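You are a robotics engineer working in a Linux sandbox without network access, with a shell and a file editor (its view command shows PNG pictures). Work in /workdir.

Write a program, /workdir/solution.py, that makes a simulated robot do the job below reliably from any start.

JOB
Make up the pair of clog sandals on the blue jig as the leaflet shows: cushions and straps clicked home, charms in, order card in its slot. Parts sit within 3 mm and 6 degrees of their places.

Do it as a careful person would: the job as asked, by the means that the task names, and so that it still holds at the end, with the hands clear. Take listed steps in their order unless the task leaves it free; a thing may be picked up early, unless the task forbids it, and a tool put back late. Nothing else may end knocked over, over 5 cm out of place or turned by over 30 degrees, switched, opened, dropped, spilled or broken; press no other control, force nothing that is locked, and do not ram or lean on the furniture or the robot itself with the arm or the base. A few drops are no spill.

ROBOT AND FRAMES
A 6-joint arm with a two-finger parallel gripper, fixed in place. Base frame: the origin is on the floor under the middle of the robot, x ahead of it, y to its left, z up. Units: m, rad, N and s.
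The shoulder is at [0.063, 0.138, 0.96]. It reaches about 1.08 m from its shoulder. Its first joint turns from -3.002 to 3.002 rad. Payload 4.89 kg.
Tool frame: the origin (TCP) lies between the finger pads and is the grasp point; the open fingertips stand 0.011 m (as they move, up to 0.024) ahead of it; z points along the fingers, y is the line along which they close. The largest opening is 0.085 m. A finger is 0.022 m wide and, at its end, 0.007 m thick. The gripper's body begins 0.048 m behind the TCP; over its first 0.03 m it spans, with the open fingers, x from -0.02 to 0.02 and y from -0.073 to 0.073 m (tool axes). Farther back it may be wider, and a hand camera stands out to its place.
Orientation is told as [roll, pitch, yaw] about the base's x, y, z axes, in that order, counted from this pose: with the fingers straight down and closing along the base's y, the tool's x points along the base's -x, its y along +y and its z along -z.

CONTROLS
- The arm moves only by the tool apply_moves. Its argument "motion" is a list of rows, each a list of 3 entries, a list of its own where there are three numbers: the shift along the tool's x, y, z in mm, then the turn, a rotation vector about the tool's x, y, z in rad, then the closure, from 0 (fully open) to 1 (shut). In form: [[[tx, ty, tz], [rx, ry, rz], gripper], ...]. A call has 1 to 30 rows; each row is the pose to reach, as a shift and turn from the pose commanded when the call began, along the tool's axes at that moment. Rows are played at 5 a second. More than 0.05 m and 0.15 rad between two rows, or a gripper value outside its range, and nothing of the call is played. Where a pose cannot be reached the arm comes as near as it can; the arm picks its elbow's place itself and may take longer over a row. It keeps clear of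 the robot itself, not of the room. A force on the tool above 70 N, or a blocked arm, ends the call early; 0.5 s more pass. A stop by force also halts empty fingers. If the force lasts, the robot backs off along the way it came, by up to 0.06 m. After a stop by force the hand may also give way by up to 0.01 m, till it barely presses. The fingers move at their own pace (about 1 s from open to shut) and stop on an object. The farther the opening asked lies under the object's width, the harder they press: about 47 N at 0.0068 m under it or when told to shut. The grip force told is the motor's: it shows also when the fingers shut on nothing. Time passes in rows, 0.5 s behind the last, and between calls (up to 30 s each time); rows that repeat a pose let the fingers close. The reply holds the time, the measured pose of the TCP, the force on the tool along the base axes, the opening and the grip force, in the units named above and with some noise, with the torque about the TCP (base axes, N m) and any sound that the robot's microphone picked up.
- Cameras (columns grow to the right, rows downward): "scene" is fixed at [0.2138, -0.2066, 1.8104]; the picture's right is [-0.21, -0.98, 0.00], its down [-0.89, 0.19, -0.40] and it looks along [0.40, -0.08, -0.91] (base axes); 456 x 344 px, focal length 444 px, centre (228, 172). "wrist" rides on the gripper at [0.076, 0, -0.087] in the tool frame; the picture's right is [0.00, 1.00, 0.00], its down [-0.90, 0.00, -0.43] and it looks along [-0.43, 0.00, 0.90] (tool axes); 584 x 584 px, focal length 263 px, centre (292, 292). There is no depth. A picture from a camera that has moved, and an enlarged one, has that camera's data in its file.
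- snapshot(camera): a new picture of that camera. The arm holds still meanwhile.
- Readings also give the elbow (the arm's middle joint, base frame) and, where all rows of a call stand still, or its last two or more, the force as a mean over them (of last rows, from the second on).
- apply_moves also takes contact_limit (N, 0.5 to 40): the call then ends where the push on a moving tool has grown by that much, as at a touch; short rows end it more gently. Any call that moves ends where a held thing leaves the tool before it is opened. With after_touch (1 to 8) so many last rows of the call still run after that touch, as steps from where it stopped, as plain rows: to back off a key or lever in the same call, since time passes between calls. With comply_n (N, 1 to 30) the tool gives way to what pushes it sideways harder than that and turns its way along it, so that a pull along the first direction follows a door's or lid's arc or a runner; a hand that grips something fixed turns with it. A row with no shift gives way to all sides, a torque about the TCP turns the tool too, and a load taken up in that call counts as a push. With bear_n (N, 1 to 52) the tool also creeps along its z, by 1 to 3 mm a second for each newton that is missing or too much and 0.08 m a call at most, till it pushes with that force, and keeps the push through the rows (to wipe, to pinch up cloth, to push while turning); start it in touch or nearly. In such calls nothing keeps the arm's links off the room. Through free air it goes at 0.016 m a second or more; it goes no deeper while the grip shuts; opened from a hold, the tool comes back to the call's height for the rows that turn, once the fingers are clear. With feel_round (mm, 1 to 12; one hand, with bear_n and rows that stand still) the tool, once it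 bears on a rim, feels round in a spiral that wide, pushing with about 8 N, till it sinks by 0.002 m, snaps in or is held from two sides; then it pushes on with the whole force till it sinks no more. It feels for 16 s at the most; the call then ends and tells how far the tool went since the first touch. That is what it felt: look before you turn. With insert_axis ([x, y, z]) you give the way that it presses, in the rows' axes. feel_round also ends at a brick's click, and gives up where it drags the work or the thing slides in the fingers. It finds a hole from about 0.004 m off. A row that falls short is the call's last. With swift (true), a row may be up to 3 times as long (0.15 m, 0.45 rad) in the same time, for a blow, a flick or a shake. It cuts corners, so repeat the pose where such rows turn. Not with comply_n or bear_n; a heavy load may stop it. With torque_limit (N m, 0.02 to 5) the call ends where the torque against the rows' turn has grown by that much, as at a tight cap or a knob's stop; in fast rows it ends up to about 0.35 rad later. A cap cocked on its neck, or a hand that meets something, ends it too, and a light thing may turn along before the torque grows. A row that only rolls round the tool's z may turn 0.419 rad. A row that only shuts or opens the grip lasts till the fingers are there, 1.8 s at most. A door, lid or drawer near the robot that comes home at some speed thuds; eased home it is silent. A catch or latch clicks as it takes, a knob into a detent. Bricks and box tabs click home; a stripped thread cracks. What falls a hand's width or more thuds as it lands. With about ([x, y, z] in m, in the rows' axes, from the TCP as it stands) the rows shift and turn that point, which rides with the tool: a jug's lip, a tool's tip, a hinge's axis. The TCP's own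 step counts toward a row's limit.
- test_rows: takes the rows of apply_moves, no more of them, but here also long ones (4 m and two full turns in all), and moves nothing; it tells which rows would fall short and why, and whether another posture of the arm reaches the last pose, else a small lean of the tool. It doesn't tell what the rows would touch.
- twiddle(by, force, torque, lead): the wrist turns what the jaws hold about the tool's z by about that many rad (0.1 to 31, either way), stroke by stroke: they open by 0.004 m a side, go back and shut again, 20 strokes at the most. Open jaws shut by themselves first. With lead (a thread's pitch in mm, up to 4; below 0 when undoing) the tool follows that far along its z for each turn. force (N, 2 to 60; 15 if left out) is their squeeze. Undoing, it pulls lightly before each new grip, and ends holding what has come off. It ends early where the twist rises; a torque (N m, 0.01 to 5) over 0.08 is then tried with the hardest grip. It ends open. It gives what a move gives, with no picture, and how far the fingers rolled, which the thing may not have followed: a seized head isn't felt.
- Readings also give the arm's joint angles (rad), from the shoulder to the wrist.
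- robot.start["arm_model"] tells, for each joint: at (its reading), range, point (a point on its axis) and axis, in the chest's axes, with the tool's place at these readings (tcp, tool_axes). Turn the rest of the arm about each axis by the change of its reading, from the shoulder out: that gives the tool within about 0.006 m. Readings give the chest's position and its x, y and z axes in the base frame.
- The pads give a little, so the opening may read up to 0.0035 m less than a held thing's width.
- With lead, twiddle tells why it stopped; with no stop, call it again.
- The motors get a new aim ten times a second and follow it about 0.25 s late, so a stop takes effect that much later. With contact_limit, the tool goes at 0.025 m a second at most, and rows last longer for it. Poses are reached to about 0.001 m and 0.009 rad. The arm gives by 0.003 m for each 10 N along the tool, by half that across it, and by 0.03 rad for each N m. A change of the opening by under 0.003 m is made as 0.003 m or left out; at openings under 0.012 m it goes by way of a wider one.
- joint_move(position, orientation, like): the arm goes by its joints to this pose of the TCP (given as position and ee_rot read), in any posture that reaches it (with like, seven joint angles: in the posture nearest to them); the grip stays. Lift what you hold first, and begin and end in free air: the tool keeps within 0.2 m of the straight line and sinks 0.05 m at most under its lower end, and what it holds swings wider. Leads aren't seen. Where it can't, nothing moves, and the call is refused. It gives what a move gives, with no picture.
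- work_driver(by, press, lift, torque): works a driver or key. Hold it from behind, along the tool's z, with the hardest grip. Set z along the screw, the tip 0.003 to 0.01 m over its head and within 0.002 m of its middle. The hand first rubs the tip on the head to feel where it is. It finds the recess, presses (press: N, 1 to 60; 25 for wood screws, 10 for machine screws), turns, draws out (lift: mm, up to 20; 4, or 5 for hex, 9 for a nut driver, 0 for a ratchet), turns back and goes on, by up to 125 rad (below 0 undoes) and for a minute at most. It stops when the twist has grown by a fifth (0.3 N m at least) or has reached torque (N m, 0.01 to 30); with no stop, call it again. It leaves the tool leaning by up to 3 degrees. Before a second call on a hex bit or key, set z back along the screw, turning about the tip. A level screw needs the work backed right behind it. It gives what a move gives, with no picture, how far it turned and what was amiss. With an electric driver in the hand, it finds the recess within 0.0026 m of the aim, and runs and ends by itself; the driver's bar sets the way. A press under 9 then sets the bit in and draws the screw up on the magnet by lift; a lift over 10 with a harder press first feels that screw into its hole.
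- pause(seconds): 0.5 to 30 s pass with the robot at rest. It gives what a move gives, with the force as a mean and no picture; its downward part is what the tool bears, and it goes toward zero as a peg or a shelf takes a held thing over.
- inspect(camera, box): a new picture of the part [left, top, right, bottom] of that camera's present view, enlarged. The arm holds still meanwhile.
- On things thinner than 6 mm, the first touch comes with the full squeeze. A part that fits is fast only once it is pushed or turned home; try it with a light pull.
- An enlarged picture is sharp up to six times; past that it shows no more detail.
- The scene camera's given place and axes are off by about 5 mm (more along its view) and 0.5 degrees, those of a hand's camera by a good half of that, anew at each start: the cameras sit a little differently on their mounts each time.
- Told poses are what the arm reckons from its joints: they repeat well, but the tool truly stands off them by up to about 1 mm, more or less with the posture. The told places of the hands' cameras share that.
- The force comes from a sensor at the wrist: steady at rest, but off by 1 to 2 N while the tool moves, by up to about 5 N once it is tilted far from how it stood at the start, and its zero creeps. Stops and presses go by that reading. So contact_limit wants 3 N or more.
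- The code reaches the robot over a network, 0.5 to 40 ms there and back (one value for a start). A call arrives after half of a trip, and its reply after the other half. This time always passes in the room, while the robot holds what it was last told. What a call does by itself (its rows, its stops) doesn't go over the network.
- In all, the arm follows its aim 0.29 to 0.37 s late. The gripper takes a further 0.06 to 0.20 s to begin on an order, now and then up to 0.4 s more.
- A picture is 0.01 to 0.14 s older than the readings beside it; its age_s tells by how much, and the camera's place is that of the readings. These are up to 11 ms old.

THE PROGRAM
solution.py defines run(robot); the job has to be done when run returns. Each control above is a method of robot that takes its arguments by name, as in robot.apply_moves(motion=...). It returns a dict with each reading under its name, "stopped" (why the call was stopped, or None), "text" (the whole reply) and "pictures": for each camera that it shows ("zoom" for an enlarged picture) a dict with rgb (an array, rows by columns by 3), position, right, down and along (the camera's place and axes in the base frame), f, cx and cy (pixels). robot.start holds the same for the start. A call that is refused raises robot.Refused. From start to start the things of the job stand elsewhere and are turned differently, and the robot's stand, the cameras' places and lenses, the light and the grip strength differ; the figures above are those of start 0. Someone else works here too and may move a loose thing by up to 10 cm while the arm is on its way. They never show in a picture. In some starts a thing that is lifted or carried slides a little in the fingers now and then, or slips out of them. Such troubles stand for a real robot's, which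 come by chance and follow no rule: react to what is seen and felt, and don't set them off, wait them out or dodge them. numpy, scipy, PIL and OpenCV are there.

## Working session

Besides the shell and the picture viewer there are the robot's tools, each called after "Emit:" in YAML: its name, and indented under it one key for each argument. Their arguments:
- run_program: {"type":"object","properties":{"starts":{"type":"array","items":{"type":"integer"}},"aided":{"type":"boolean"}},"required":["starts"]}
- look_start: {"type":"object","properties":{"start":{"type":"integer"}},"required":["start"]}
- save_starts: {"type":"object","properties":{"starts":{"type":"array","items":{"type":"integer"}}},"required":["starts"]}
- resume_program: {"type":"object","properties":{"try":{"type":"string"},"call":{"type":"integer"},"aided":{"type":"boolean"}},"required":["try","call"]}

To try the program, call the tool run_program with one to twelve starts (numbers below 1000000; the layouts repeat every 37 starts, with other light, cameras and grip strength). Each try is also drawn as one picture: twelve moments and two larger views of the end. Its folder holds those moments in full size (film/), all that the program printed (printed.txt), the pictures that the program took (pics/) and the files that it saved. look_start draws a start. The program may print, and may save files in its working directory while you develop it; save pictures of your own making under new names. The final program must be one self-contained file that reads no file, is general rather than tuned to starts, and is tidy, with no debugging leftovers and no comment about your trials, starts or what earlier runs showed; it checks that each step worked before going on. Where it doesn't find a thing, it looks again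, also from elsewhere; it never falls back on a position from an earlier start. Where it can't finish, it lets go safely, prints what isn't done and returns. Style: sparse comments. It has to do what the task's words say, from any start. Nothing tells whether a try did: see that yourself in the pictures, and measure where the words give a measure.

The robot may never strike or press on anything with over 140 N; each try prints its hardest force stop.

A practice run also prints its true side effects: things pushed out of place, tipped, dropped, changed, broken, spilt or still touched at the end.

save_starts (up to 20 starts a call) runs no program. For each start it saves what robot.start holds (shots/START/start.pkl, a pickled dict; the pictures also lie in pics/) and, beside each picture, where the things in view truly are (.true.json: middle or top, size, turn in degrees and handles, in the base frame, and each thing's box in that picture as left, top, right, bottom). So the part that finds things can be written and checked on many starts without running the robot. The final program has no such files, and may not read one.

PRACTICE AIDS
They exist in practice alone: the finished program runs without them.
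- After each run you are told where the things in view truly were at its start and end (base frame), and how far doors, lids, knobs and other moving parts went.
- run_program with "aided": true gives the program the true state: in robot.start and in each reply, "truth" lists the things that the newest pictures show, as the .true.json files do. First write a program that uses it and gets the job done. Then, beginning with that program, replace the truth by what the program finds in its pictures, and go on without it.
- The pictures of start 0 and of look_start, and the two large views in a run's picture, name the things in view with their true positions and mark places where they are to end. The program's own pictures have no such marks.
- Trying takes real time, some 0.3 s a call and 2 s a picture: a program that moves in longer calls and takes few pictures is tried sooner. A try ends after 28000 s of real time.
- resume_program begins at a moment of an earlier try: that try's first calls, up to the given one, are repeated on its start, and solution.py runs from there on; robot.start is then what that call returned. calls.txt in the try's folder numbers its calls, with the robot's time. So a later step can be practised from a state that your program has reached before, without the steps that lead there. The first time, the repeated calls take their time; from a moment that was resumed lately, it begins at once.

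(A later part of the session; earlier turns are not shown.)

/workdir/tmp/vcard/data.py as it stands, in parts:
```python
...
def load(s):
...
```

```bash
cd /workdir && wc -l dev/*.py && cat dev/job.py
```

```text
   219 dev/arm.py
    35 dev/base.py
   206 dev/bench.py
    15 dev/build.py
    13 dev/data.py
    85 dev/dbg.py
     9 dev/dbgfmt.py
    36 dev/drop.py
    23 dev/ex1.py
    31 dev/ex2.py
    38 dev/ex3.py
     8 dev/ex4.py
    29 dev/ex5.py
    20 dev/ex6.py
    24 dev/ex7.py
   272 dev/geom.py
    15 dev/head.py
   563 dev/job.py
    61 dev/mfit.py
   125 dev/models.py
    57 dev/parts.py
   178 dev/plan.py
    78 dev/resume.py
     2 dev/resume_cfg.py
   487 dev/scene.py
    43 dev/shots.py
    10 dev/slides.py
    16 dev/stats.py
     4 dev/sub.py
   104 dev/survey.py
   105 dev/vision.py
  2911 total
from bench import *
from contextlib import suppress

CHARM_TURNS = range(0, 360, 45)
STRAP_SEAT = 12.0


class Step:
    """One part to fit. Its seat is given on the part of an earlier step; it engages `entry` above the seat,
    may be let go `slack` above it, and may stand at any of the turns."""

    def __init__(self, name, kind, base, seat, entry, slack, turns=(0,), clicks=False):
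        self.name, self.kind, self.base, self.seat = name, kind, base, pose(seat)
        self.entry, self.slack, self.turns, self.clicks = entry, slack, turns, clicks
        self.on_pins = base is not None and base.kind is TIP
        self.thing, self.above, self.turned = None, [], 0
        self.tries = self.misses = self.nudges = self.clicks_before = 0

    def stands_on(self, other):
        return self is other or (self.base is not None and self.base.stands_on(other))

    def place(self, turned=None):
        T = self.base.thing.T @ self.seat
        return (self.in_line(T) if self.kind.large else T) @ spin(EZ, self.turned if turned is None else turned)

    def in_line(self, T):
        """A sole has some play on its pins: T turned about them so that the toe lies at its place on the jig."""
        jig = self.base.base.thing.T
        aside = apply(inv(jig), T[:3, 3])[1] - self.base.seat[1, 3]
        return pose(T[:3, 3], jig[:3, :3] @ turn(-EZ * aside / TOE_SLOTS[0]))

    def stances(self):
        """How the part can stand in its seat: the card leans to one side of its slot."""
        return [self.place() @ spin(EY, lean) for lean in ((-4, 4, 0) if self.kind is CARD else (0,))]


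def leaflet_steps():
    jig = Step('jig', JIG_KIND, None, (0, 0, 0), 0, 0)
    jig.thing, rounds = Thing(JIG_KIND, np.eye(4)), []
    for side, word, sole_kind in ((1, 'left', LEFT_SOLE), (-1, 'right', RIGHT_SOLE)):
        tip = Step(f'{word} heel tip', TIP, jig, (POCKET_X, side * POCKET_Y, JIG_TOP), 4, 1.5)
        heel = Step(f'{word} heel', HEEL, tip, (0, 0, 8), 37, 6)
        sole = Step(f'{word} sole', sole_kind, tip, (0, 0, 0), 21, 0)
        cushion = Step(f'{word} cushion', CUSHION, sole, (0, 0, 40), 5, 1.5, (0, 180), True)
        toe, instep = (Step(f'{word} {kind.name}', kind, sole, (x, -side * y, STRAP_SEAT), 10, 4, (0, 180), True)
                       for kind, (x, y, _) in ((TOE_STRAP, TOE_SLOTS), (INSTEP_STRAP, INSTEP_SLOTS)))
        daisies = [Step(f'{word} daisy {n}', DAISY, toe, (0, y, 31.4), 8, 4, CHARM_TURNS) for n, y in ((1, 13.5), (2, -13.5))]
        stud = Step(f'{word} stud', STUD, instep, (0, 0, 41.4), 8, 4, CHARM_TURNS)
        tip.above, heel.above, sole.above = [heel], [sole], [cushion]
        rounds.append([[tip], [heel], [sole], [cushion], [toe], [instep], daisies, [stud]])
    card = Step('order card', CARD, jig, (CARD_X, 0, 16.5), 12.5, 4)
    return [step for left, right in zip(*rounds) for step in left + right] + [card]


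def misplacement(kind, A, B):
    """How far a part's middle lies from where it should, and by how many degrees it is turned."""
    turned = angle(A[:3, 2], B[:3, 2]) if kind.small else np.degrees(np.linalg.norm(offset(A, B)[3:]))
    return np.linalg.norm(apply(A, kind.middle) - apply(B, kind.middle)), turned


class Job(Bench):
    def __init__(self, robot):
        super().__init__(robot)
        self.steps = leaflet_steps()
        self.jig = self.steps[0].base
        self.held = self.source = self.focus = None
        STATE['job'] = self  #dbg

    def plan(self, thing, step=None):
        """A grip that takes the part to the step's seat, or else to a better place on the board."""
        kind, space = thing.kind, self.space
        seats = [step.place(turned) for turned in step.turns] if step else []
        costs, gaps = pick_costs(space, kind, thing.T)
        plan = best_place(space, kind, costs, gaps, seats, step.slack) if step else None

        def whole_cost(first):
            second = step and best_place(space, kind, *pick_costs(space, kind, first.place), seats, step.slack)
            return first.cost + (second.cost if second else 10 + 1.5 * self.dice.random())

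        for places in self.stages(kind, thing.T) if plan is None and np.isfinite(costs).any() else ():
            firsts = (best_place(space, kind, costs, gaps, [place], 1.0, True) for place in places)
            plan = min(filter(None, firsts), key=whole_cost, default=None)
            if plan:
                break
        if plan:  #dbg
            log('plan', 'staged' if plan.staged else 'direct', 'cost', plan.cost, 'w', plan.width, 'gap', plan.gap, 'short', plan.short, 'slants', slant(thing.T @ plan.grip), slant(plan.place @ plan.grip), 'place', plan.place)  #dbg
        return plan

    def pick(self, thing, plan):
        hand, scene, kind = self.hand, self.scene, thing.kind
        opened = opening_for(plan.width, plan.gap)
        self.map_room()
        self.travel(backed(thing.T @ plan.grip, BACK_OFF), opened)
        view, others = scene.weigh(hand.look(thing.points(), 8)), scene.neighbours(kind, thing.T)
        T = refine(kind.shape, thing.T, [view], (2.5, 1.5, 1), np.array([0.8, 0.8, 0.3, 0.01, 0.01, 0.03]), others=others).T
        score = scene.judge(kind, T, [view], scene.fixed[2:] + others)
        keep('hover', [view], [Thing(kind, T, score)])  #dbg
        log('hover', score, offset(thing.T, T)[:3], offset(thing.T, T)[3:] * 57.3)  #dbg
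        if score < 0.4:
            hand.arm.shunned.append(thing.T @ plan.grip)
            raise Trouble(f'the {kind.name} has moved')
        thing.T = T
        stopped = hand.play(hand.line(T @ plan.grip, 5) + [T @ plan.grip], contact_limit=6)
        if stopped and np.linalg.norm(offset(hand.T, T @ plan.grip)[:3]) < 2:
            stopped = hand.move(pose(0.8 * EZ) @ hand.aim)
        if stopped:
            hand.arm.shunned.append(T @ plan.grip)
        else:
            hand.grip(max(plan.width - (5 if kind is CUSHION else 9), 0))
        log('gripped', hand.width, 'of', plan.width, 'force', hand.reply['grasp_force'], hand.force, stopped, offset(T @ plan.grip, hand.T)[:3])  #dbg
        if stopped or not hand.holds() or not -4 < hand.width - plan.width < 3:
            hand.grip(opened)
            hand.move(backed(hand.aim, BACK_OFF), 10)
            raise Trouble(f'the fingers did not get hold of the {kind.name}')
        self.held, self.source = Thing(kind, inv(hand.T) @ T), T
        self.held.T[1, 3] = inv(plan.grip)[1, 3]
        scene.loose.remove(thing)
        self.map_room()
        if kind is not CARD:
            self.draw_out(apply(T, kind.dust))
        check(hand.move(pose((45 if kind is HEEL else 25) * EZ) @ hand.aim, 8))

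    def draw_out(self, points):
        """Take the held part out from under other loose parts, so as not to lift them with it."""
        hand, over, ground = self.hand, roof(self.scene.loose), self.space.heights
        shifts = [shift for distance in range(6, 55, 6) for shift in level(circle(distance, n=16), 0)]
        for shift in shifts if covered(over, points) else ():
            path = [k * shift for k in (0, 0.25, 0.5, 0.75, 1)]
            if not covered(over, points + shift) and np.all(np.diff([covered(ground, points + p) for p in path]) <= 0):
                poses = [pose(p + 3 * EZ) @ hand.aim for p in path]
                if self.space.clearance(np.array(poses), hand.width, hand.width, leeway=1).min() > 1:
                    log('draw out', shift)  #dbg
                    return check(hand.play(poses, contact_limit=8))

    def see_held(self):
        """Put right the held part's pose in the tool's frame."""
        hand, held, kind = self.hand, self.held, self.held.kind
        if not hand.holds():
            raise Trouble(f'the {kind.name} has slipped out')
        view = self.scene.weigh(hand.look(apply(hand.T, held.points()), 10))
        local, pivot, shape = view.seen_from(view.tool), (finger_reach(hand.width) - 10) * EZ, kind.shape
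        if kind is CUSHION:
            across = np.abs(held.T[1, :2])
            shape = cushion_shape(1 + (hand.width / (across @ [50.4, 41.8]) - 1) * (1.2 * across - 0.2) * across.max())
        lever = np.linalg.norm(held.T[:3, 3] - pivot)

        def fit(T, shift, tilt):
            spread = np.array([shift, 0.3 + 0.02 * lever, shift, 0.02, tilt, 0.02])
            return refine(shape, T, [local], (2.5, 1.5, 1, 0.6), spread, 400)

        def gain(other):
            """A slide along the line of sight hardly shows, so it needs more proof."""
            along = abs((other.T - held.T)[:3, 3] @ unit(held.T[:3, 3] - local.T[:3, 3]))
            return other.score - 0.04 - 0.015 * min(along, 5)

        best = fit(held.T, 0.8, 0.03)
        first = best.score  #dbg
        if best.score < 0.85:
            slid = [fit(T, 1.5, 0.05) for T in slips(shape, held.T, local, pivot)]
            best = max((other for other in slid if gain(other) > best.score), key=gain, default=best)
        if kind is CARD:
            best.T = slid_card(best.T, local)
        log('in hand', first, best.score, offset(held.T, best.T)[:3], offset(held.T, best.T)[3:] * 57.3)  #dbg
        keep('in hand', [view], [Thing(kind, view.tool @ best.T, best.score)])  #dbg
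        held.T, held.score = best.T, best.score

    def carry(self, place, height):
        """Bring the held part to that height over a place, however it has slid in the fingers."""
        hand = self.hand
        for _ in range(3):
            above = pose(height * EZ) @ place
            T = above @ inv(self.held.T)
            if not hand.arm.links(T, 1)[0]:
                raise Trouble(f'the {self.held.kind.name} is held too awkwardly')
            if np.linalg.norm(offset(hand.aim, T)[:2]) > 30 or np.linalg.norm(offset(hand.aim, T)[3:]) > 0.5:
                self.travel(self.raised(T, T[2, 3] + 30), load=apply(self.held.T, self.held.kind.dust))
            check(hand.play(hand.line(T, 5) + [T], contact_limit=10))
            hand.aim = hand.T
            self.see_held()
            shift, turned = misplacement(self.held.kind, hand.T @ self.held.T, above)
            if shift < 4 and turned < 4:
                break

    def refit(self, thing, views, hiding=(), doubt=1.0):
        """Fit a part that stands level at a known height. Returns how well it shows."""
        others = self.scene.neighbours(thing.kind, thing.T) + list(hiding)
        spread = np.array([doubt, doubt, 0.01, 1e-4, 1e-4, doubt / thing.kind.size])
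        fit = refine(thing.kind.shape, thing.T, views, (2.5 * doubt, 1.5, 1, 0.6), spread, 600, others)
        log('refit', thing.kind.name, fit.score, fit.seen, offset(thing.T, fit.T)[:2], offset(thing.T, fit.T)[5] * 57.3, '->', fit.T[:2, 3], rotvec(fit.T)[2] * 57.3)  #dbg
        keep('refit', views, [Thing(thing.kind, fit.T, fit.score)])  #dbg
        if fit.score > 0.45:
            thing.T = fit.T
        return fit.score

    def trace(self, step, view):
        """Find the jig or a sole anew and return its pose. If it has moved, so has all that stands on it."""
        thing, before = step.thing, step.thing.T
        moves = [spin(EZ, a) for a in range(-6, 7, 2)] if step.base else map(pose, lattice(range(-8, 9, 4), range(-8, 9, 4), [0]))
        others, spread = self.scene.neighbours(thing.kind, before), np.array([3, 3, 0.01, 1e-4, 1e-4, 0.03])
        fits = (refine(thing.kind.shape, before @ move, [view], (4, 2.5, 1.5, 1), spread, 400, others) for move in moves)
        fit = max(fits, key=lambda fit: fit.score)
        moved = np.linalg.norm(apply(fit.T, thing.kind.shape.vertices) - thing.points(), axis=1).max()
        log('trace', step.name, fit.score, fit.seen, 'moved', moved, '->', fit.T[:2, 3], rotvec(fit.T)[2] * 57.3)  #dbg
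        keep('trace', [view], [Thing(thing.kind, fit.T, fit.score)])  #dbg
        if fit.score > 0.55 and moved > 1.3:
            for other in [self.jig] + self.steps:
                if other.thing and other.stands_on(step):
                    other.thing.T = fit.T @ inv(before) @ other.thing.T
            self.scene.set_fitted(self.scene.fitted)
        return fit.T if fit.score > 0.55 else before

    def straighten(self, step):
        """Turn a sole back in line by closing the fingers on its waist."""
        hand, grips, opened = self.hand, grips_of(step.kind), FULL_OPEN - 8
        poses = step.in_line(step.thing.T) @ grips.poses
        cost = grips.costs + slant(poses) / 15 + np.abs(hand.arm.roll(poses)) / 10
        cost[self.space.clearance(poses, opened, opened) < 4] = np.inf
        if np.isfinite(cost.min()):
            self.travel(backed(poses[cost.argmin()], BACK_OFF), opened)
            stopped = hand.move(poses[cost.argmin()], 5, contact_limit=5) or hand.grip(grips.widths[0] - 5)
            log('straightened', stopped, hand.width, hand.force)  #dbg
            hand.grip(opened)
            check(hand.move(backed(hand.aim, BACK_OFF), 10))

    def see_work(self):
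        """The jig lies loose and the soles have play on it: see where they stand now, and keep the soles in line."""
        soles = [step for step in self.steps if step.kind.large and step.thing]
        for _ in range(3):
            view = self.gaze(apply(self.jig.thing.T, 20 * EZ), 175, 330, (10, 20, 0), must=130)
            jig = self.trace(self.jig, view)
            toes = [apply(inv(jig) @ self.trace(step, view), TOE_SLOTS[0] * EX)[1] - step.base.seat[1, 3] for step in soles]
            self.map_room()
            log('toes', np.array(toes))  #dbg
            askew = [step for step, toe in zip(soles, toes) if step.nudges < 9 and abs(toe) > 1.9 + 0.2 * step.nudges]
            if not askew:
                break
            askew[0].nudges += 1
            self.straighten(askew[0])

    def see_seat(self, step):
        if not step.kind.large:
            around = apply(step.place(), level(circle(step.kind.size / 2 + 12, n=8), step.entry * (step.kind is not HEEL)))
            views = [self.hand.look(around)]
            if step.base.kind is JIG_KIND:
                views.append(self.hand.look(step.base.thing.points(), 5))
            self.refit(step.base.thing, views, [(step.kind.shape, views[0].tool @ self.held.T)])

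    def lower(self, step):
        """Bring the held part down into its seat; after a miss, feel round for it or aim a little aside. Returns whether it went in."""
        hand = self.hand
        aside = np.r_[self.dice.normal(0, 0.7, 2), 0] * (step.on_pins and step.misses > 1)
< truncated lines 284-287 >
...  raise Trouble(f'the {step.kind.name} is held too awkwardly')
        near = pose((step.entry + 2.5) * EZ) @ seated
        if hand.move(pose(3 * EZ) @ near, 5, contact_limit=5) or hand.land(near, self.held.T[:3, 3]):
            return False
        rest = max(short, float(step.clicks))
        goal = pose((short - 1 if short > 1 else -4) * EZ) @ seated

        def is_in():
            log('   lowered', offset(seated, hand.T)[:3], 'short', short, hand.force, (hand.reply['stopped'] or '')[:60])  #dbg
            return hand.holds() and hand.T[2, 3] - seated[2, 3] < rest + min(2.5, (step.entry - 2 - rest) / 2)

        for limit in (5, 6 if step.kind is CARD or step.on_pins else 12):
            hand.move(pose((goal[2, 3] - hand.aim[2, 3]) * EZ) @ hand.aim, 1 if step.kind is CARD else 2, contact_limit=limit)
            if is_in():
                return True
        if step.kind is CUSHION:
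            return hand.holds()
        if step.misses and not step.on_pins and hand.holds():
            hand.play([hand.aim] * 3, bear_n=9, feel_round=3, insert_axis=(-hand.aim[2, :3]).tolist())
            log('   felt', hand.reply['stopped'])  #dbg
            return is_in()
        return False

    def let_go(self, back):
        hand = self.hand
        hand.grip(opening_for(hand.width, 3.5))
        self.held = None
        check(hand.move(back @ hand.aim, 10))

    def insert(self, step, plan):
        hand, kind = self.hand, step.kind
        step.turned += np.degrees(rotvec(inv(step.place()) @ plan.place)[2])
        for attempt in range(7 if kind is CARD else 4):
            self.carry(step.place(), step.entry + (14 if attempt else 22))
            self.see_seat(step)
            if self.lower(step):
                break
            step.misses += 1
            check(hand.move(pose(8 * EZ) @ hand.aim, 4))
        else:
            raise Trouble(f'the {kind.name} does not go in')
        thing = Thing(kind, step.place())
        self.scene.loose.append(thing)
        self.let_go(pose(40 * EZ))
        self.confirm(step, thing)

    def fingertips_on(self, point):
        """Upright poses, all the way round, with the shut fingertips on that point."""
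        return np.array([self.hand.arm.with_roll(point + finger_reach(0) * EZ, -EZ, roll) for roll in np.radians(range(-150, 151, 15))])

    def press(self, thing, force, spot=(0, 0)):
        """Press on a part's top with the shut fingertips, up to that force or till it clicks."""
        hand, clicks = self.hand, self.hand.clicks
        top = apply(thing.T, [*spot, thing.kind.shape.vertices[:, 2].max()])
        poses = self.fingertips_on(top + 8 * EZ)
        self.map_room(thing)
        cost = np.abs(hand.arm.roll(poses) - hand.arm.roll(hand.aim)) + 10 * np.maximum(14 - self.space.clearance(poses, 0, 0), 0)
        self.map_room()
        self.travel(pose(15 * EZ) @ poses[cost.argmin()], 0)
        check(hand.move(poses[cost.argmin()], 8))
        zero = hand.force
        hand.move(pose(-14 * EZ) @ hand.aim, 2, contact_limit=4)
        log('   touch', hand.T[2, 3] - finger_reach(0) - top[2])  #dbg
        for _ in range(16):
            push = hand.force - zero
            if hand.clicks > clicks or push[2] > force or hand.T[2, 3] < top[2] + finger_reach(0) - 7:
                break
            # The arm yields slantwise; giving way to the sideways force keeps the jig from being dragged.
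            if hand.play([pose(np.r_[0.35 * push[:2], -3]) @ hand.aim]):
                break
            log('   press', hand.T[:3, 3] - top - finger_reach(0) * EZ, hand.force - zero, hand.clicks - clicks)  #dbg
        check(hand.move(pose((35 + hand.T[2, 3] - hand.aim[2, 3]) * EZ) @ hand.aim, 8))

    def sits(self, step, thing):
        """Whether the part is seen at its place; a doubt is settled from several sides."""
        kind, place = thing.kind, step.place()
        thing.T = place
        score = self.refit(thing, [self.hand.look(thing.points(), 8)])
        shift, turned = misplacement(kind, thing.T, place)
        if score > 0.65 and shift < 1.4 + kind.large and turned < 3:
            return True
        views, others = self.close_ups(thing), self.scene.neighbours(kind, thing.T)
        fits = (refine(kind.shape, T, views, reaches, np.array([3, 3, 3, 0.1, 0.1, 0.1]), 300, self.scene.fixed[2:] + others)
                for T in step.stances() for reaches in ((5, 3, 2, 1.2, 0.8), (2, 1.2, 0.8)))
        fit = max(fits, key=lambda fit: fit.score)
        thing.T = fit.T
        if not kind.large:
            self.refit(step.base.thing, views, doubt=1.5)
        shift, turned = misplacement(kind, thing.T, step.place())
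        keep('sits', views, [Thing(kind, fit.T, fit.score)])  #dbg
        log('sits?', fit.score, shift, turned, offset(step.place(), fit.T)[:3])  #dbg
        upright = kind.small or kind is CARD or step.clicks or angle(fit.T[:3, 2], EZ) < 2
        if fit.score > 0.55 and shift < (3.3 if kind is CARD else 2.8 if kind.large else 2.3) and turned < 5.5 + (kind is CARD) and upright:
            thing.T = pose(np.r_[fit.T[:2, 3], place[2, 3]], tipped(fit.T[:3, :3], EZ))
            return True
        return False

    def confirm(self, step, thing):
        """See that the part sits, press it home where it needs that, and count it as fitted."""
        hand, kind, clicks = self.hand, step.kind, step.clicks_before
        self.focus = thing.middle
        if not self.sits(step, thing) and not (step.clicks and hand.clicks > clicks):
            lean = offset(step.place(), thing.T)
            if kind is CARD or np.linalg.norm(lean[:2]) > 2 or not 0 < lean[2] < step.entry - 1.5:
                raise Trouble(f'the {kind.name} does not sit in its place')
            self.press(thing, 8)
            if not self.sits(step, thing):
                raise Trouble(f'the {kind.name} does not sit in its place')
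        if step.clicks:
            ends = [(12, 0), (-12, 0)] if kind is CUSHION else [(0, 17), (0, -17)]
            for spot in [(0, 0)] + ends:
                if hand.clicks == clicks:
                    self.press(thing, 55, spot)
            if hand.clicks == clicks:
                raise Trouble(f'the {kind.name} does not click')
        self.scene.loose.remove(thing)
        step.thing = thing
        self.scene.set_fitted(self.scene.fitted + [thing])
        self.map_room()
        if kind is HEEL:
            self.refit(step.base.thing, [hand.look(step.base.thing.points(), 8)])

    def recheck(self, steps):
        """Look again at those of the fitted parts that nothing holds down; one that is out of place counts as loose again."""
        for step in steps[::-1]:
            thing = step.thing
            if thing and not step.clicks and not any(other.thing for other in step.above):
                self.gaze(thing.middle, thing.kind.size / 2 + 8, 330 if thing.kind.large else 170, (25, 35, 15))
                if not any(self.sits(step, thing) for _ in range(2)):
                    log('UNDONE', step.name)  #dbg
                    step.thing = None
                    self.scene.set_fitted([other for other in self.scene.fitted if other is not thing])
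                    self.scene.loose.append(thing)
                    self.map_room()

    def set_down(self, place):
        hand, kind = self.hand, self.held.kind
        self.carry(place, 25)
        down = place @ inv(self.held.T)
        hand.move(pose(-3 * EZ) @ down, 2, contact_limit=3.5)
        log('set down', offset(down, hand.T)[:3])  #dbg
        thing = Thing(kind, hand.T @ self.held.T)
        self.scene.loose.append(thing)
        self.focus = thing.middle
        self.let_go(pose(25 * EZ) if abs(thing.T[2, 2]) > 0.9 else pose(-BACK_OFF * hand.aim[:3, 2]))
        self.map_room()

    def drag(self, thing):
        """Draw a part out of a corner with the shut fingertips."""
        hand, kind, ways = self.hand, thing.kind, []
        self.map_room(thing)
        points = apply(thing.T, kind.dust)
        top = np.r_[points[points[:, 2] > points[:, 2].max() - 1, :2].mean(0), points[:, 2].max()]
        poses = self.fingertips_on(top)
        for shift in level(circle(26, n=16), 0):
            path = [pose(k * shift) for k in (0, 0.25, 0.5, 0.75, 1)]
            rise = max((height_at(self.space.heights, apply(P, points)) - points[:, 2]).max() for P in path[1:])
            room = np.min([self.space.clearance(P @ poses, 0, 0) for P in path], 0)
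            if room.max() > 2:
                handy = pick_costs(self.space, kind, path[-1] @ thing.T)[0].min()
                ways.append((min(handy, 6) + max(rise - 1.5, 0) + self.dice.random(), shift, poses[room.argmax()]))
        self.map_room()
        if not ways:
            raise Trouble(f'the {kind.name} cannot be taken')
        _, shift, T = min(ways, key=lambda way: way[0])
        self.travel(pose(20 * EZ) @ T, 0)
        hand.move(pose(-5 * EZ) @ T, 2, contact_limit=3)
        log('drag', shift, 'touch', offset(T, hand.T)[:3])  #dbg
        hand.move(pose(-1.5 * EZ) @ hand.aim)
        hand.move(pose(shift) @ hand.aim, 3, contact_limit=10)
        log('   dragged', offset(T, hand.T)[:3], hand.force)  #dbg
        check(hand.move(pose(30 * EZ) @ hand.aim, 8))
        self.look_round(top)

    def move_aside(self, thing):
        self.focus = thing.middle
        self.examine(thing)
        self.map_room(thing)
        plan = self.plan(thing)
        log('move aside', thing.kind.name, plan is not None)  #dbg
        if plan:
            self.pick(thing, plan)
            self.set_down(plan.place)
        return plan is not None

    def clear_round(self, thing):
        """Move aside a loose part that keeps the fingers from this one."""
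        near = [other for other in self.scene.loose if other is not thing and other.kind is not CARD
                and np.linalg.norm(other.middle - thing.middle) < (other.kind.size + thing.kind.size) / 2 + 70]
        near.sort(key=lambda other: np.linalg.norm(other.points() - thing.middle, axis=1).min())
        for blockers in [[other] for other in near] + [near]:
            self.map_room(thing, *blockers)
            if blockers and self.plan(thing) and any(map(self.move_aside, blockers)):
                return
        self.drag(thing)

    def attempt(self, step):
        self.scene.seats = [(step.kind, T) for T in step.stances()]
        things = [thing for thing in self.scene.loose if thing.kind is step.kind]
        if not things:
            self.focus = None
            self.seek()
            return self.scene.reconsider(step.kind)
        for other in self.scene.loose:
            if other.kind not in (step.kind, CARD) and covered(roof([other]), apply(step.place(), step.kind.dust)):
                return self.move_aside(other) or self.drag(other)
        things.sort(key=lambda thing: np.linalg.norm(thing.middle - step.place()[:3, 3]))
        for thing in things:
            self.focus = thing.middle
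            self.examine(thing)
            if self.scene.at_seat(thing.kind, thing.T) and not thing.doubted:
                thing.doubted = True
                step.turned += thing.kind.small * np.degrees(rotvec(inv(step.place()) @ thing.T)[2])
                return self.confirm(step, thing)
            self.map_room(thing)
            plan = self.plan(thing, step)
            if plan:
                self.pick(thing, plan)
                return self.set_down(plan.place) if plan.staged else self.insert(step, plan)
        self.hand.arm.shunned.clear()
        if step.kind is CARD:
            raise Trouble('the card cannot be taken by its faces')
        self.clear_round(things[0])

    def put_back(self):
        """Set the held part down where it lay, or where else its hold allows."""
        hand, held = self.hand, self.held
        hand.move(pose(30 * EZ) @ hand.aim, 6)
        self.map_room()
        places = np.array([self.source] + [place for group in self.stages(held.kind, self.source) for place in group])
        room = self.space.clearance(places @ inv(held.T), hand.width, opening_for(hand.width, 3.5), leeway=0.5)
        self.set_down(places[np.minimum(room, -2).argmax()])

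    def recover(self):
        """Empty the hand, and see afresh how things lie where the trouble was."""
        hand = self.hand
        hand.rest(1.0)
        spot = apply(hand.T, self.held.middle) if self.held else self.focus
        if self.held and hand.holds():
            self.put_back()
        elif self.held:
            self.focus, self.held = spot, None
        hand.move(pose(25 * EZ) @ hand.aim, 10)
        self.map_room()
        focus, self.focus = self.focus, None
        if focus is not None:
            self.look_round(focus)
            if np.linalg.norm(spot - focus) > 110:
                self.look_round(spot)
            self.recheck([step for step in self.steps if step.thing and np.linalg.norm((step.thing.middle - spot)[:2]) < 80])
            self.seek(spot)

    def undone(self):
        return [step for step in self.steps if step.thing is None]

    def assemble(self):
        troubled, checked = False, False
        while self.undone() or not checked:
            step = (self.undone() or self.steps[-1:])[0]
            if step.tries == 0:
                step.clicks_before = self.hand.clicks
            step.tries += 1
            if step.tries > 30:
                raise Trouble(f'the {step.name} could not be fitted')
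            try:
                if troubled:
                    self.recover()
                    troubled = False
                elif step.thing:
                    self.see_work()
                    self.recheck(self.steps)
                    checked = True
                else:
                    log('==', step.name, step.tries)  #dbg
                    checked = False
                    self.see_work()
                    self.attempt(step)
            except Trouble as trouble:
                log('TROUBLE', trouble)  #dbg
                troubled = True

    def withdraw(self):
        """Leave the hand empty and clear of the work."""
        hand = self.hand
        if self.held and hand.holds():
            with suppress(Trouble):
                self.put_back()
        if self.held and hand.holds():
            hand.move(pose((TABLE - hand.aim[2, 3]) * EZ) @ hand.aim, 4, contact_limit=4)
            hand.grip(opening_for(hand.width, 3.5))
        hand.move(pose(30 * EZ) @ hand.aim, 10)
        if self.space:
            self.travel(HOME, FULL_OPEN)


def run(robot):
    job = Job(robot)
    try:
        job.get_bearings()
        job.survey(NEAR_SIDES)
        job.seek()
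        job.assemble()
    except Exception as trouble:
        print('Stopped:', trouble)
        import traceback; traceback.print_exc(file=sys.stdout)  #dbg
    with suppress(Trouble):
        job.withdraw()
    names = ', '.join(step.name for step in job.undone())
    print(f'Not done: {names}' if names else 'The sandals are made up.')
```

```bash
cd /workdir && ls runs/037_start34/pics | sort -n | grep png | awk -F_ '$1>=530 && $1<=660' | tr '\n' ' '; python3 - <<'E'
import glob,os,json
from PIL import Image, ImageDraw
fs=sorted(glob.glob('runs/037_start34/pics/*_zoom.png'), key=lambda f:int(os.path.basename(f).split('_')[0]))
fs=[f for f in fs if 585<=int(os.path.basename(f).split('_')[0])<=660][:24]
W=320
sheet=Image.new('RGB',(W*6,W*4))
for i,f in enumerate(fs):
    im=Image.open(f).convert('RGB'); im.thumbnail((W,W))
    ImageDraw.Draw(im).text((3,3),os.path.basename(f)[:3],fill=(255,0,0))
    sheet.paste(im,((i%6)*W,(i//6)*W))
sheet.save('tmp/a.png')
E
```

```text
531_zoom.png 533_zoom.png 535_zoom.png 537_zoom.png 539_zoom.png 546_zoom.png 547_zoom.png 553_zoom.png 555_zoom.png 557_zoom.png 559_zoom.png 561_zoom.png 563_zoom.png 569_zoom.png 570_zoom.png 579_zoom.png 581_zoom.png 583_zoom.png 585_zoom.png 587_zoom.png 589_zoom.png 595_zoom.png 596_zoom.png 603_zoom.png 605_zoom.png 608_zoom.png 610_zoom.png 612_zoom.png 615_zoom.png 621_zoom.png 622_zoom.png 628_zoom.png 630_zoom.png 632_zoom.png 634_zoom.png 636_zoom.png 645_zoom.png 647_zoom.png 649_zoom.png 650_zoom.png 652_zoom.png 654_zoom.png 656_zoom.png 660_zoom.png 
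```

View /workdir/tmp/a.png

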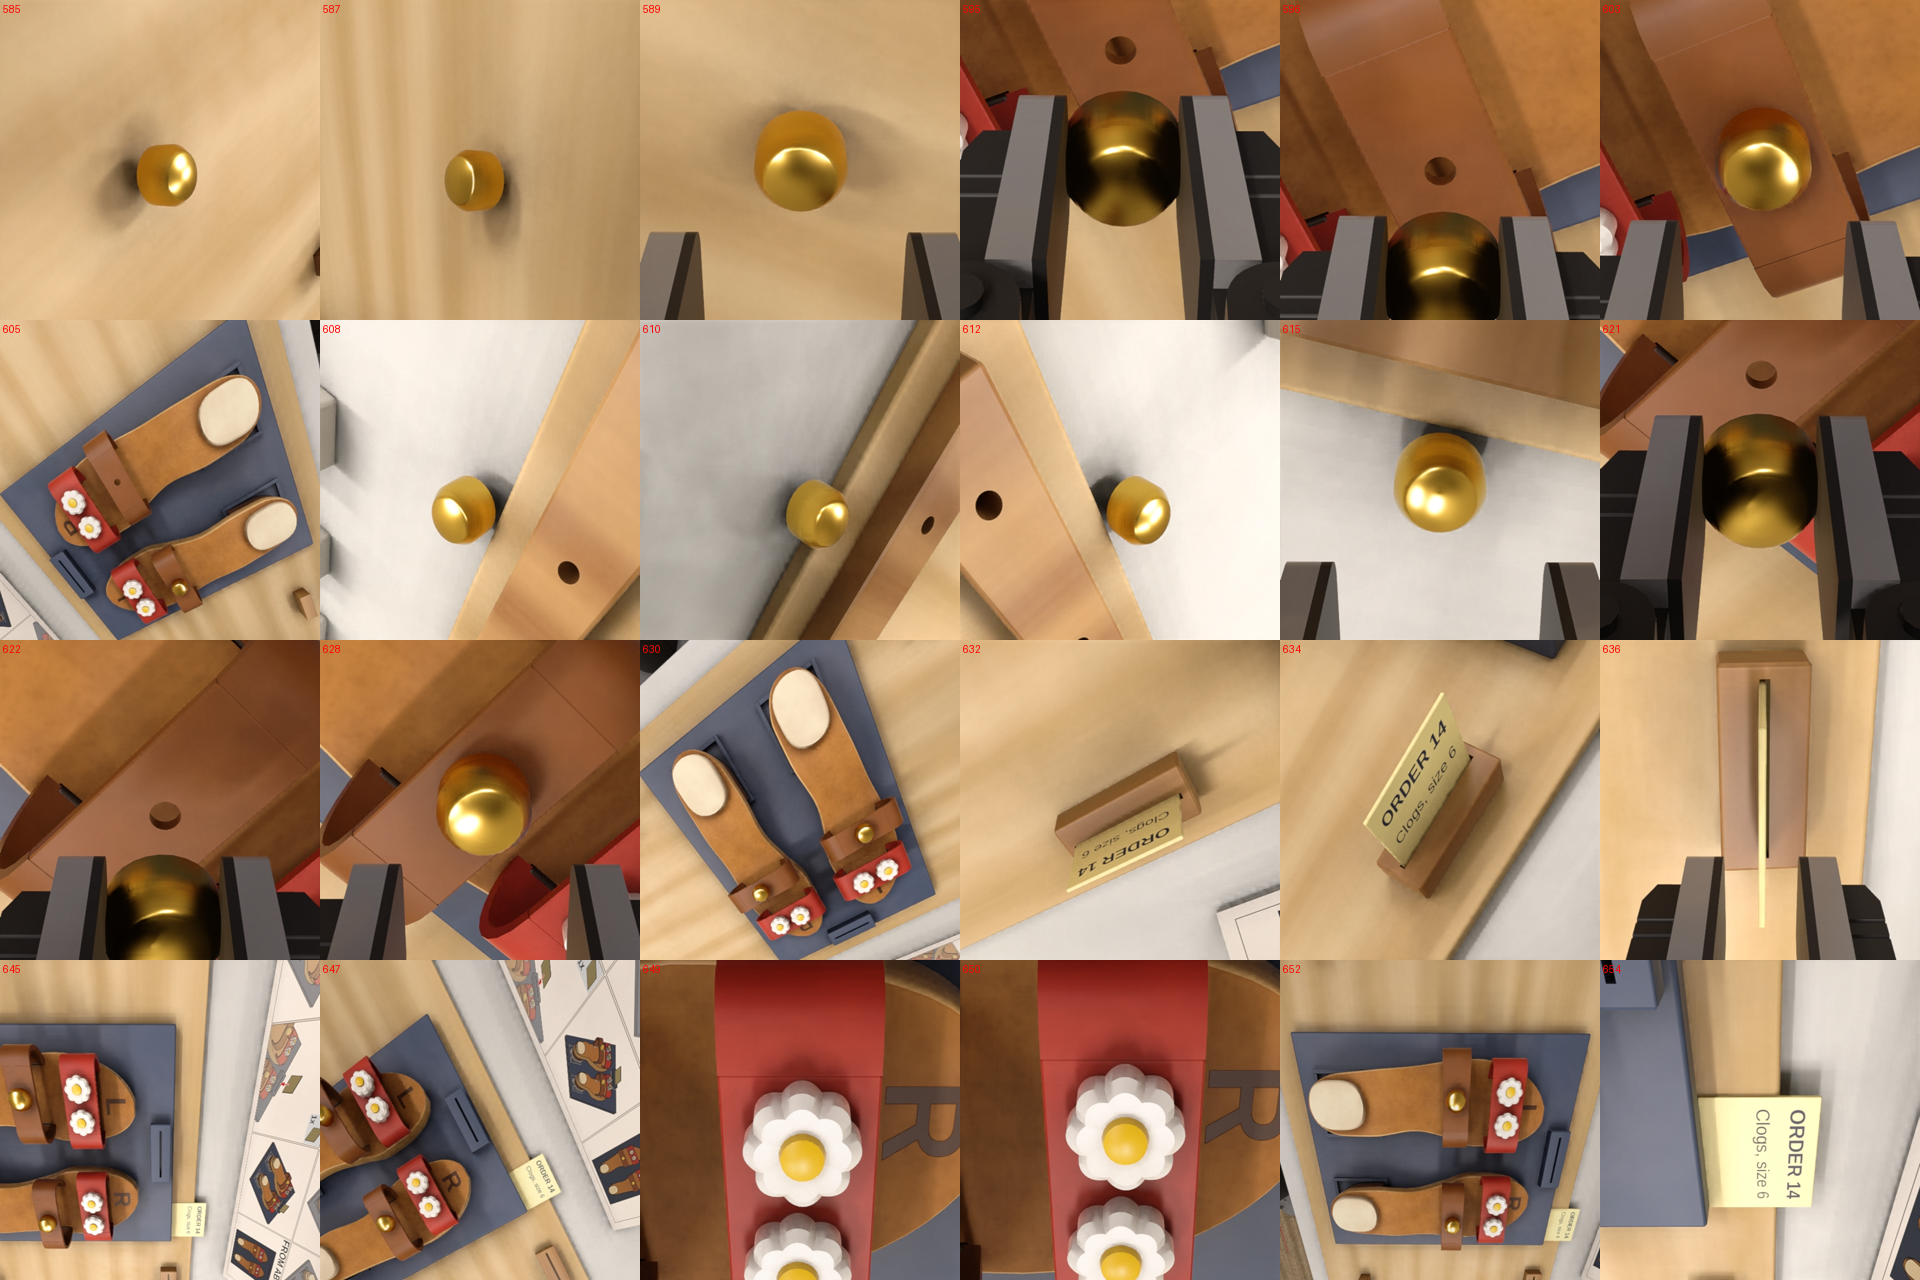

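```bash
cd /workdir && grep -n "pause" solution.py; for d in runs/036_start2* runs/037_start*; do echo "$d: $(tail -1 $d/printed.txt) | pauses at: $(grep pause $d/calls.txt | awk '{printf "%s(%ss) ", $1, $2}' | cut -c1-200)"; done; grep -n "POCKET_X\|TOE_SLOTS =\|INSTEP_SLOTS =\|CARD_X\b" dev/models.py dev/parts.py | head; python3 - <<'E'
import json,glob
for f in glob.glob('start0/pics/*.true.json')+glob.glob('shots/0/pics/*.true.json'):
    d=json.load(open(f))
    print(f, [ (t.get('name'),t.get('middle')) for t in (d if isinstance(d,list) else d.get('things',[])) if 'card' in t.get('name','') or 'jig' in t.get('name','')])
E
```

```text
1246:        return self.read(self.robot.pause(seconds=seconds))
runs/036_start20: The sandals are made up. | pauses at: 
runs/036_start21: The sandals are made up. | pauses at: 
runs/036_start22: The sandals are made up. | pauses at: 
runs/036_start23: The sandals are made up. | pauses at: 138(255.6s) 
runs/036_start24: The sandals are made up. | pauses at: 
runs/036_start25: The sandals are made up. | pauses at: 
runs/036_start26: The sandals are made up. | pauses at: 258(432.2s) 383(652.2s) 
runs/036_start27: The sandals are made up. | pauses at: 
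runs/037_start28: The sandals are made up. | pauses at: 489(918.9s) 
runs/037_start29: The sandals are made up. | pauses at: 
runs/037_start30: The sandals are made up. | pauses at: 202(359.4s) 219(382.5s) 344(597.6s) 
runs/037_start31: The sandals are made up. | pauses at: 482(873.0s) 
runs/037_start32: The sandals are made up. | pauses at: 477(916.1s) 595(1155.8s) 
runs/037_start33: The sandals are made up. | pauses at: 
runs/037_start34: Not done: order card | pauses at: 588(1150.9s) 603(1172.4s) 615(1191.9s) 627(1211.1s) 639(1230.8s) 651(1250.5s) 663(1270.2s) 675(1290.0s) 687(1309.2s) 699(1329.0s) 711(1348.1s) 723(1368.0s) 735(1388.0s) 747(1407.8s) 759(1427.5s) 
runs/037_start35: The sandals are made up. | pauses at: 165(304.6s) 541(986.8s) 
runs/037_start36: The sandals are made up. | pauses at: 254(450.4s) 481(882.9s) 
dev/models.py:16:TOE_SLOTS, INSTEP_SLOTS = (160.8, 3.5, 10.5), (112.7, -3.3, 8.5)
dev/models.py:21:TABLE, JIG_TOP, POCKET_X, POCKET_Y, CARD_X = -9.0, 15.0, -98.5, 56.3, 135.0
dev/models.py:95:    shape.box(CARD_X - 10.8, CARD_X + 10.8, -31.9, 31.9, 14.7, 28.7, BLUE)
dev/models.py:96:    shape.mark(level(rectangle(CARD_X - 1.4, CARD_X + 1.4, -25.7, 25.7), 28.7))
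dev/models.py:99:    x0, x1 = POCKET_X - 30.1, POCKET_X + 30.1
shots/0/pics/000_wrist.true.json [('order card', None)]
shots/0/pics/000_scene.true.json [('order card', None)]
```

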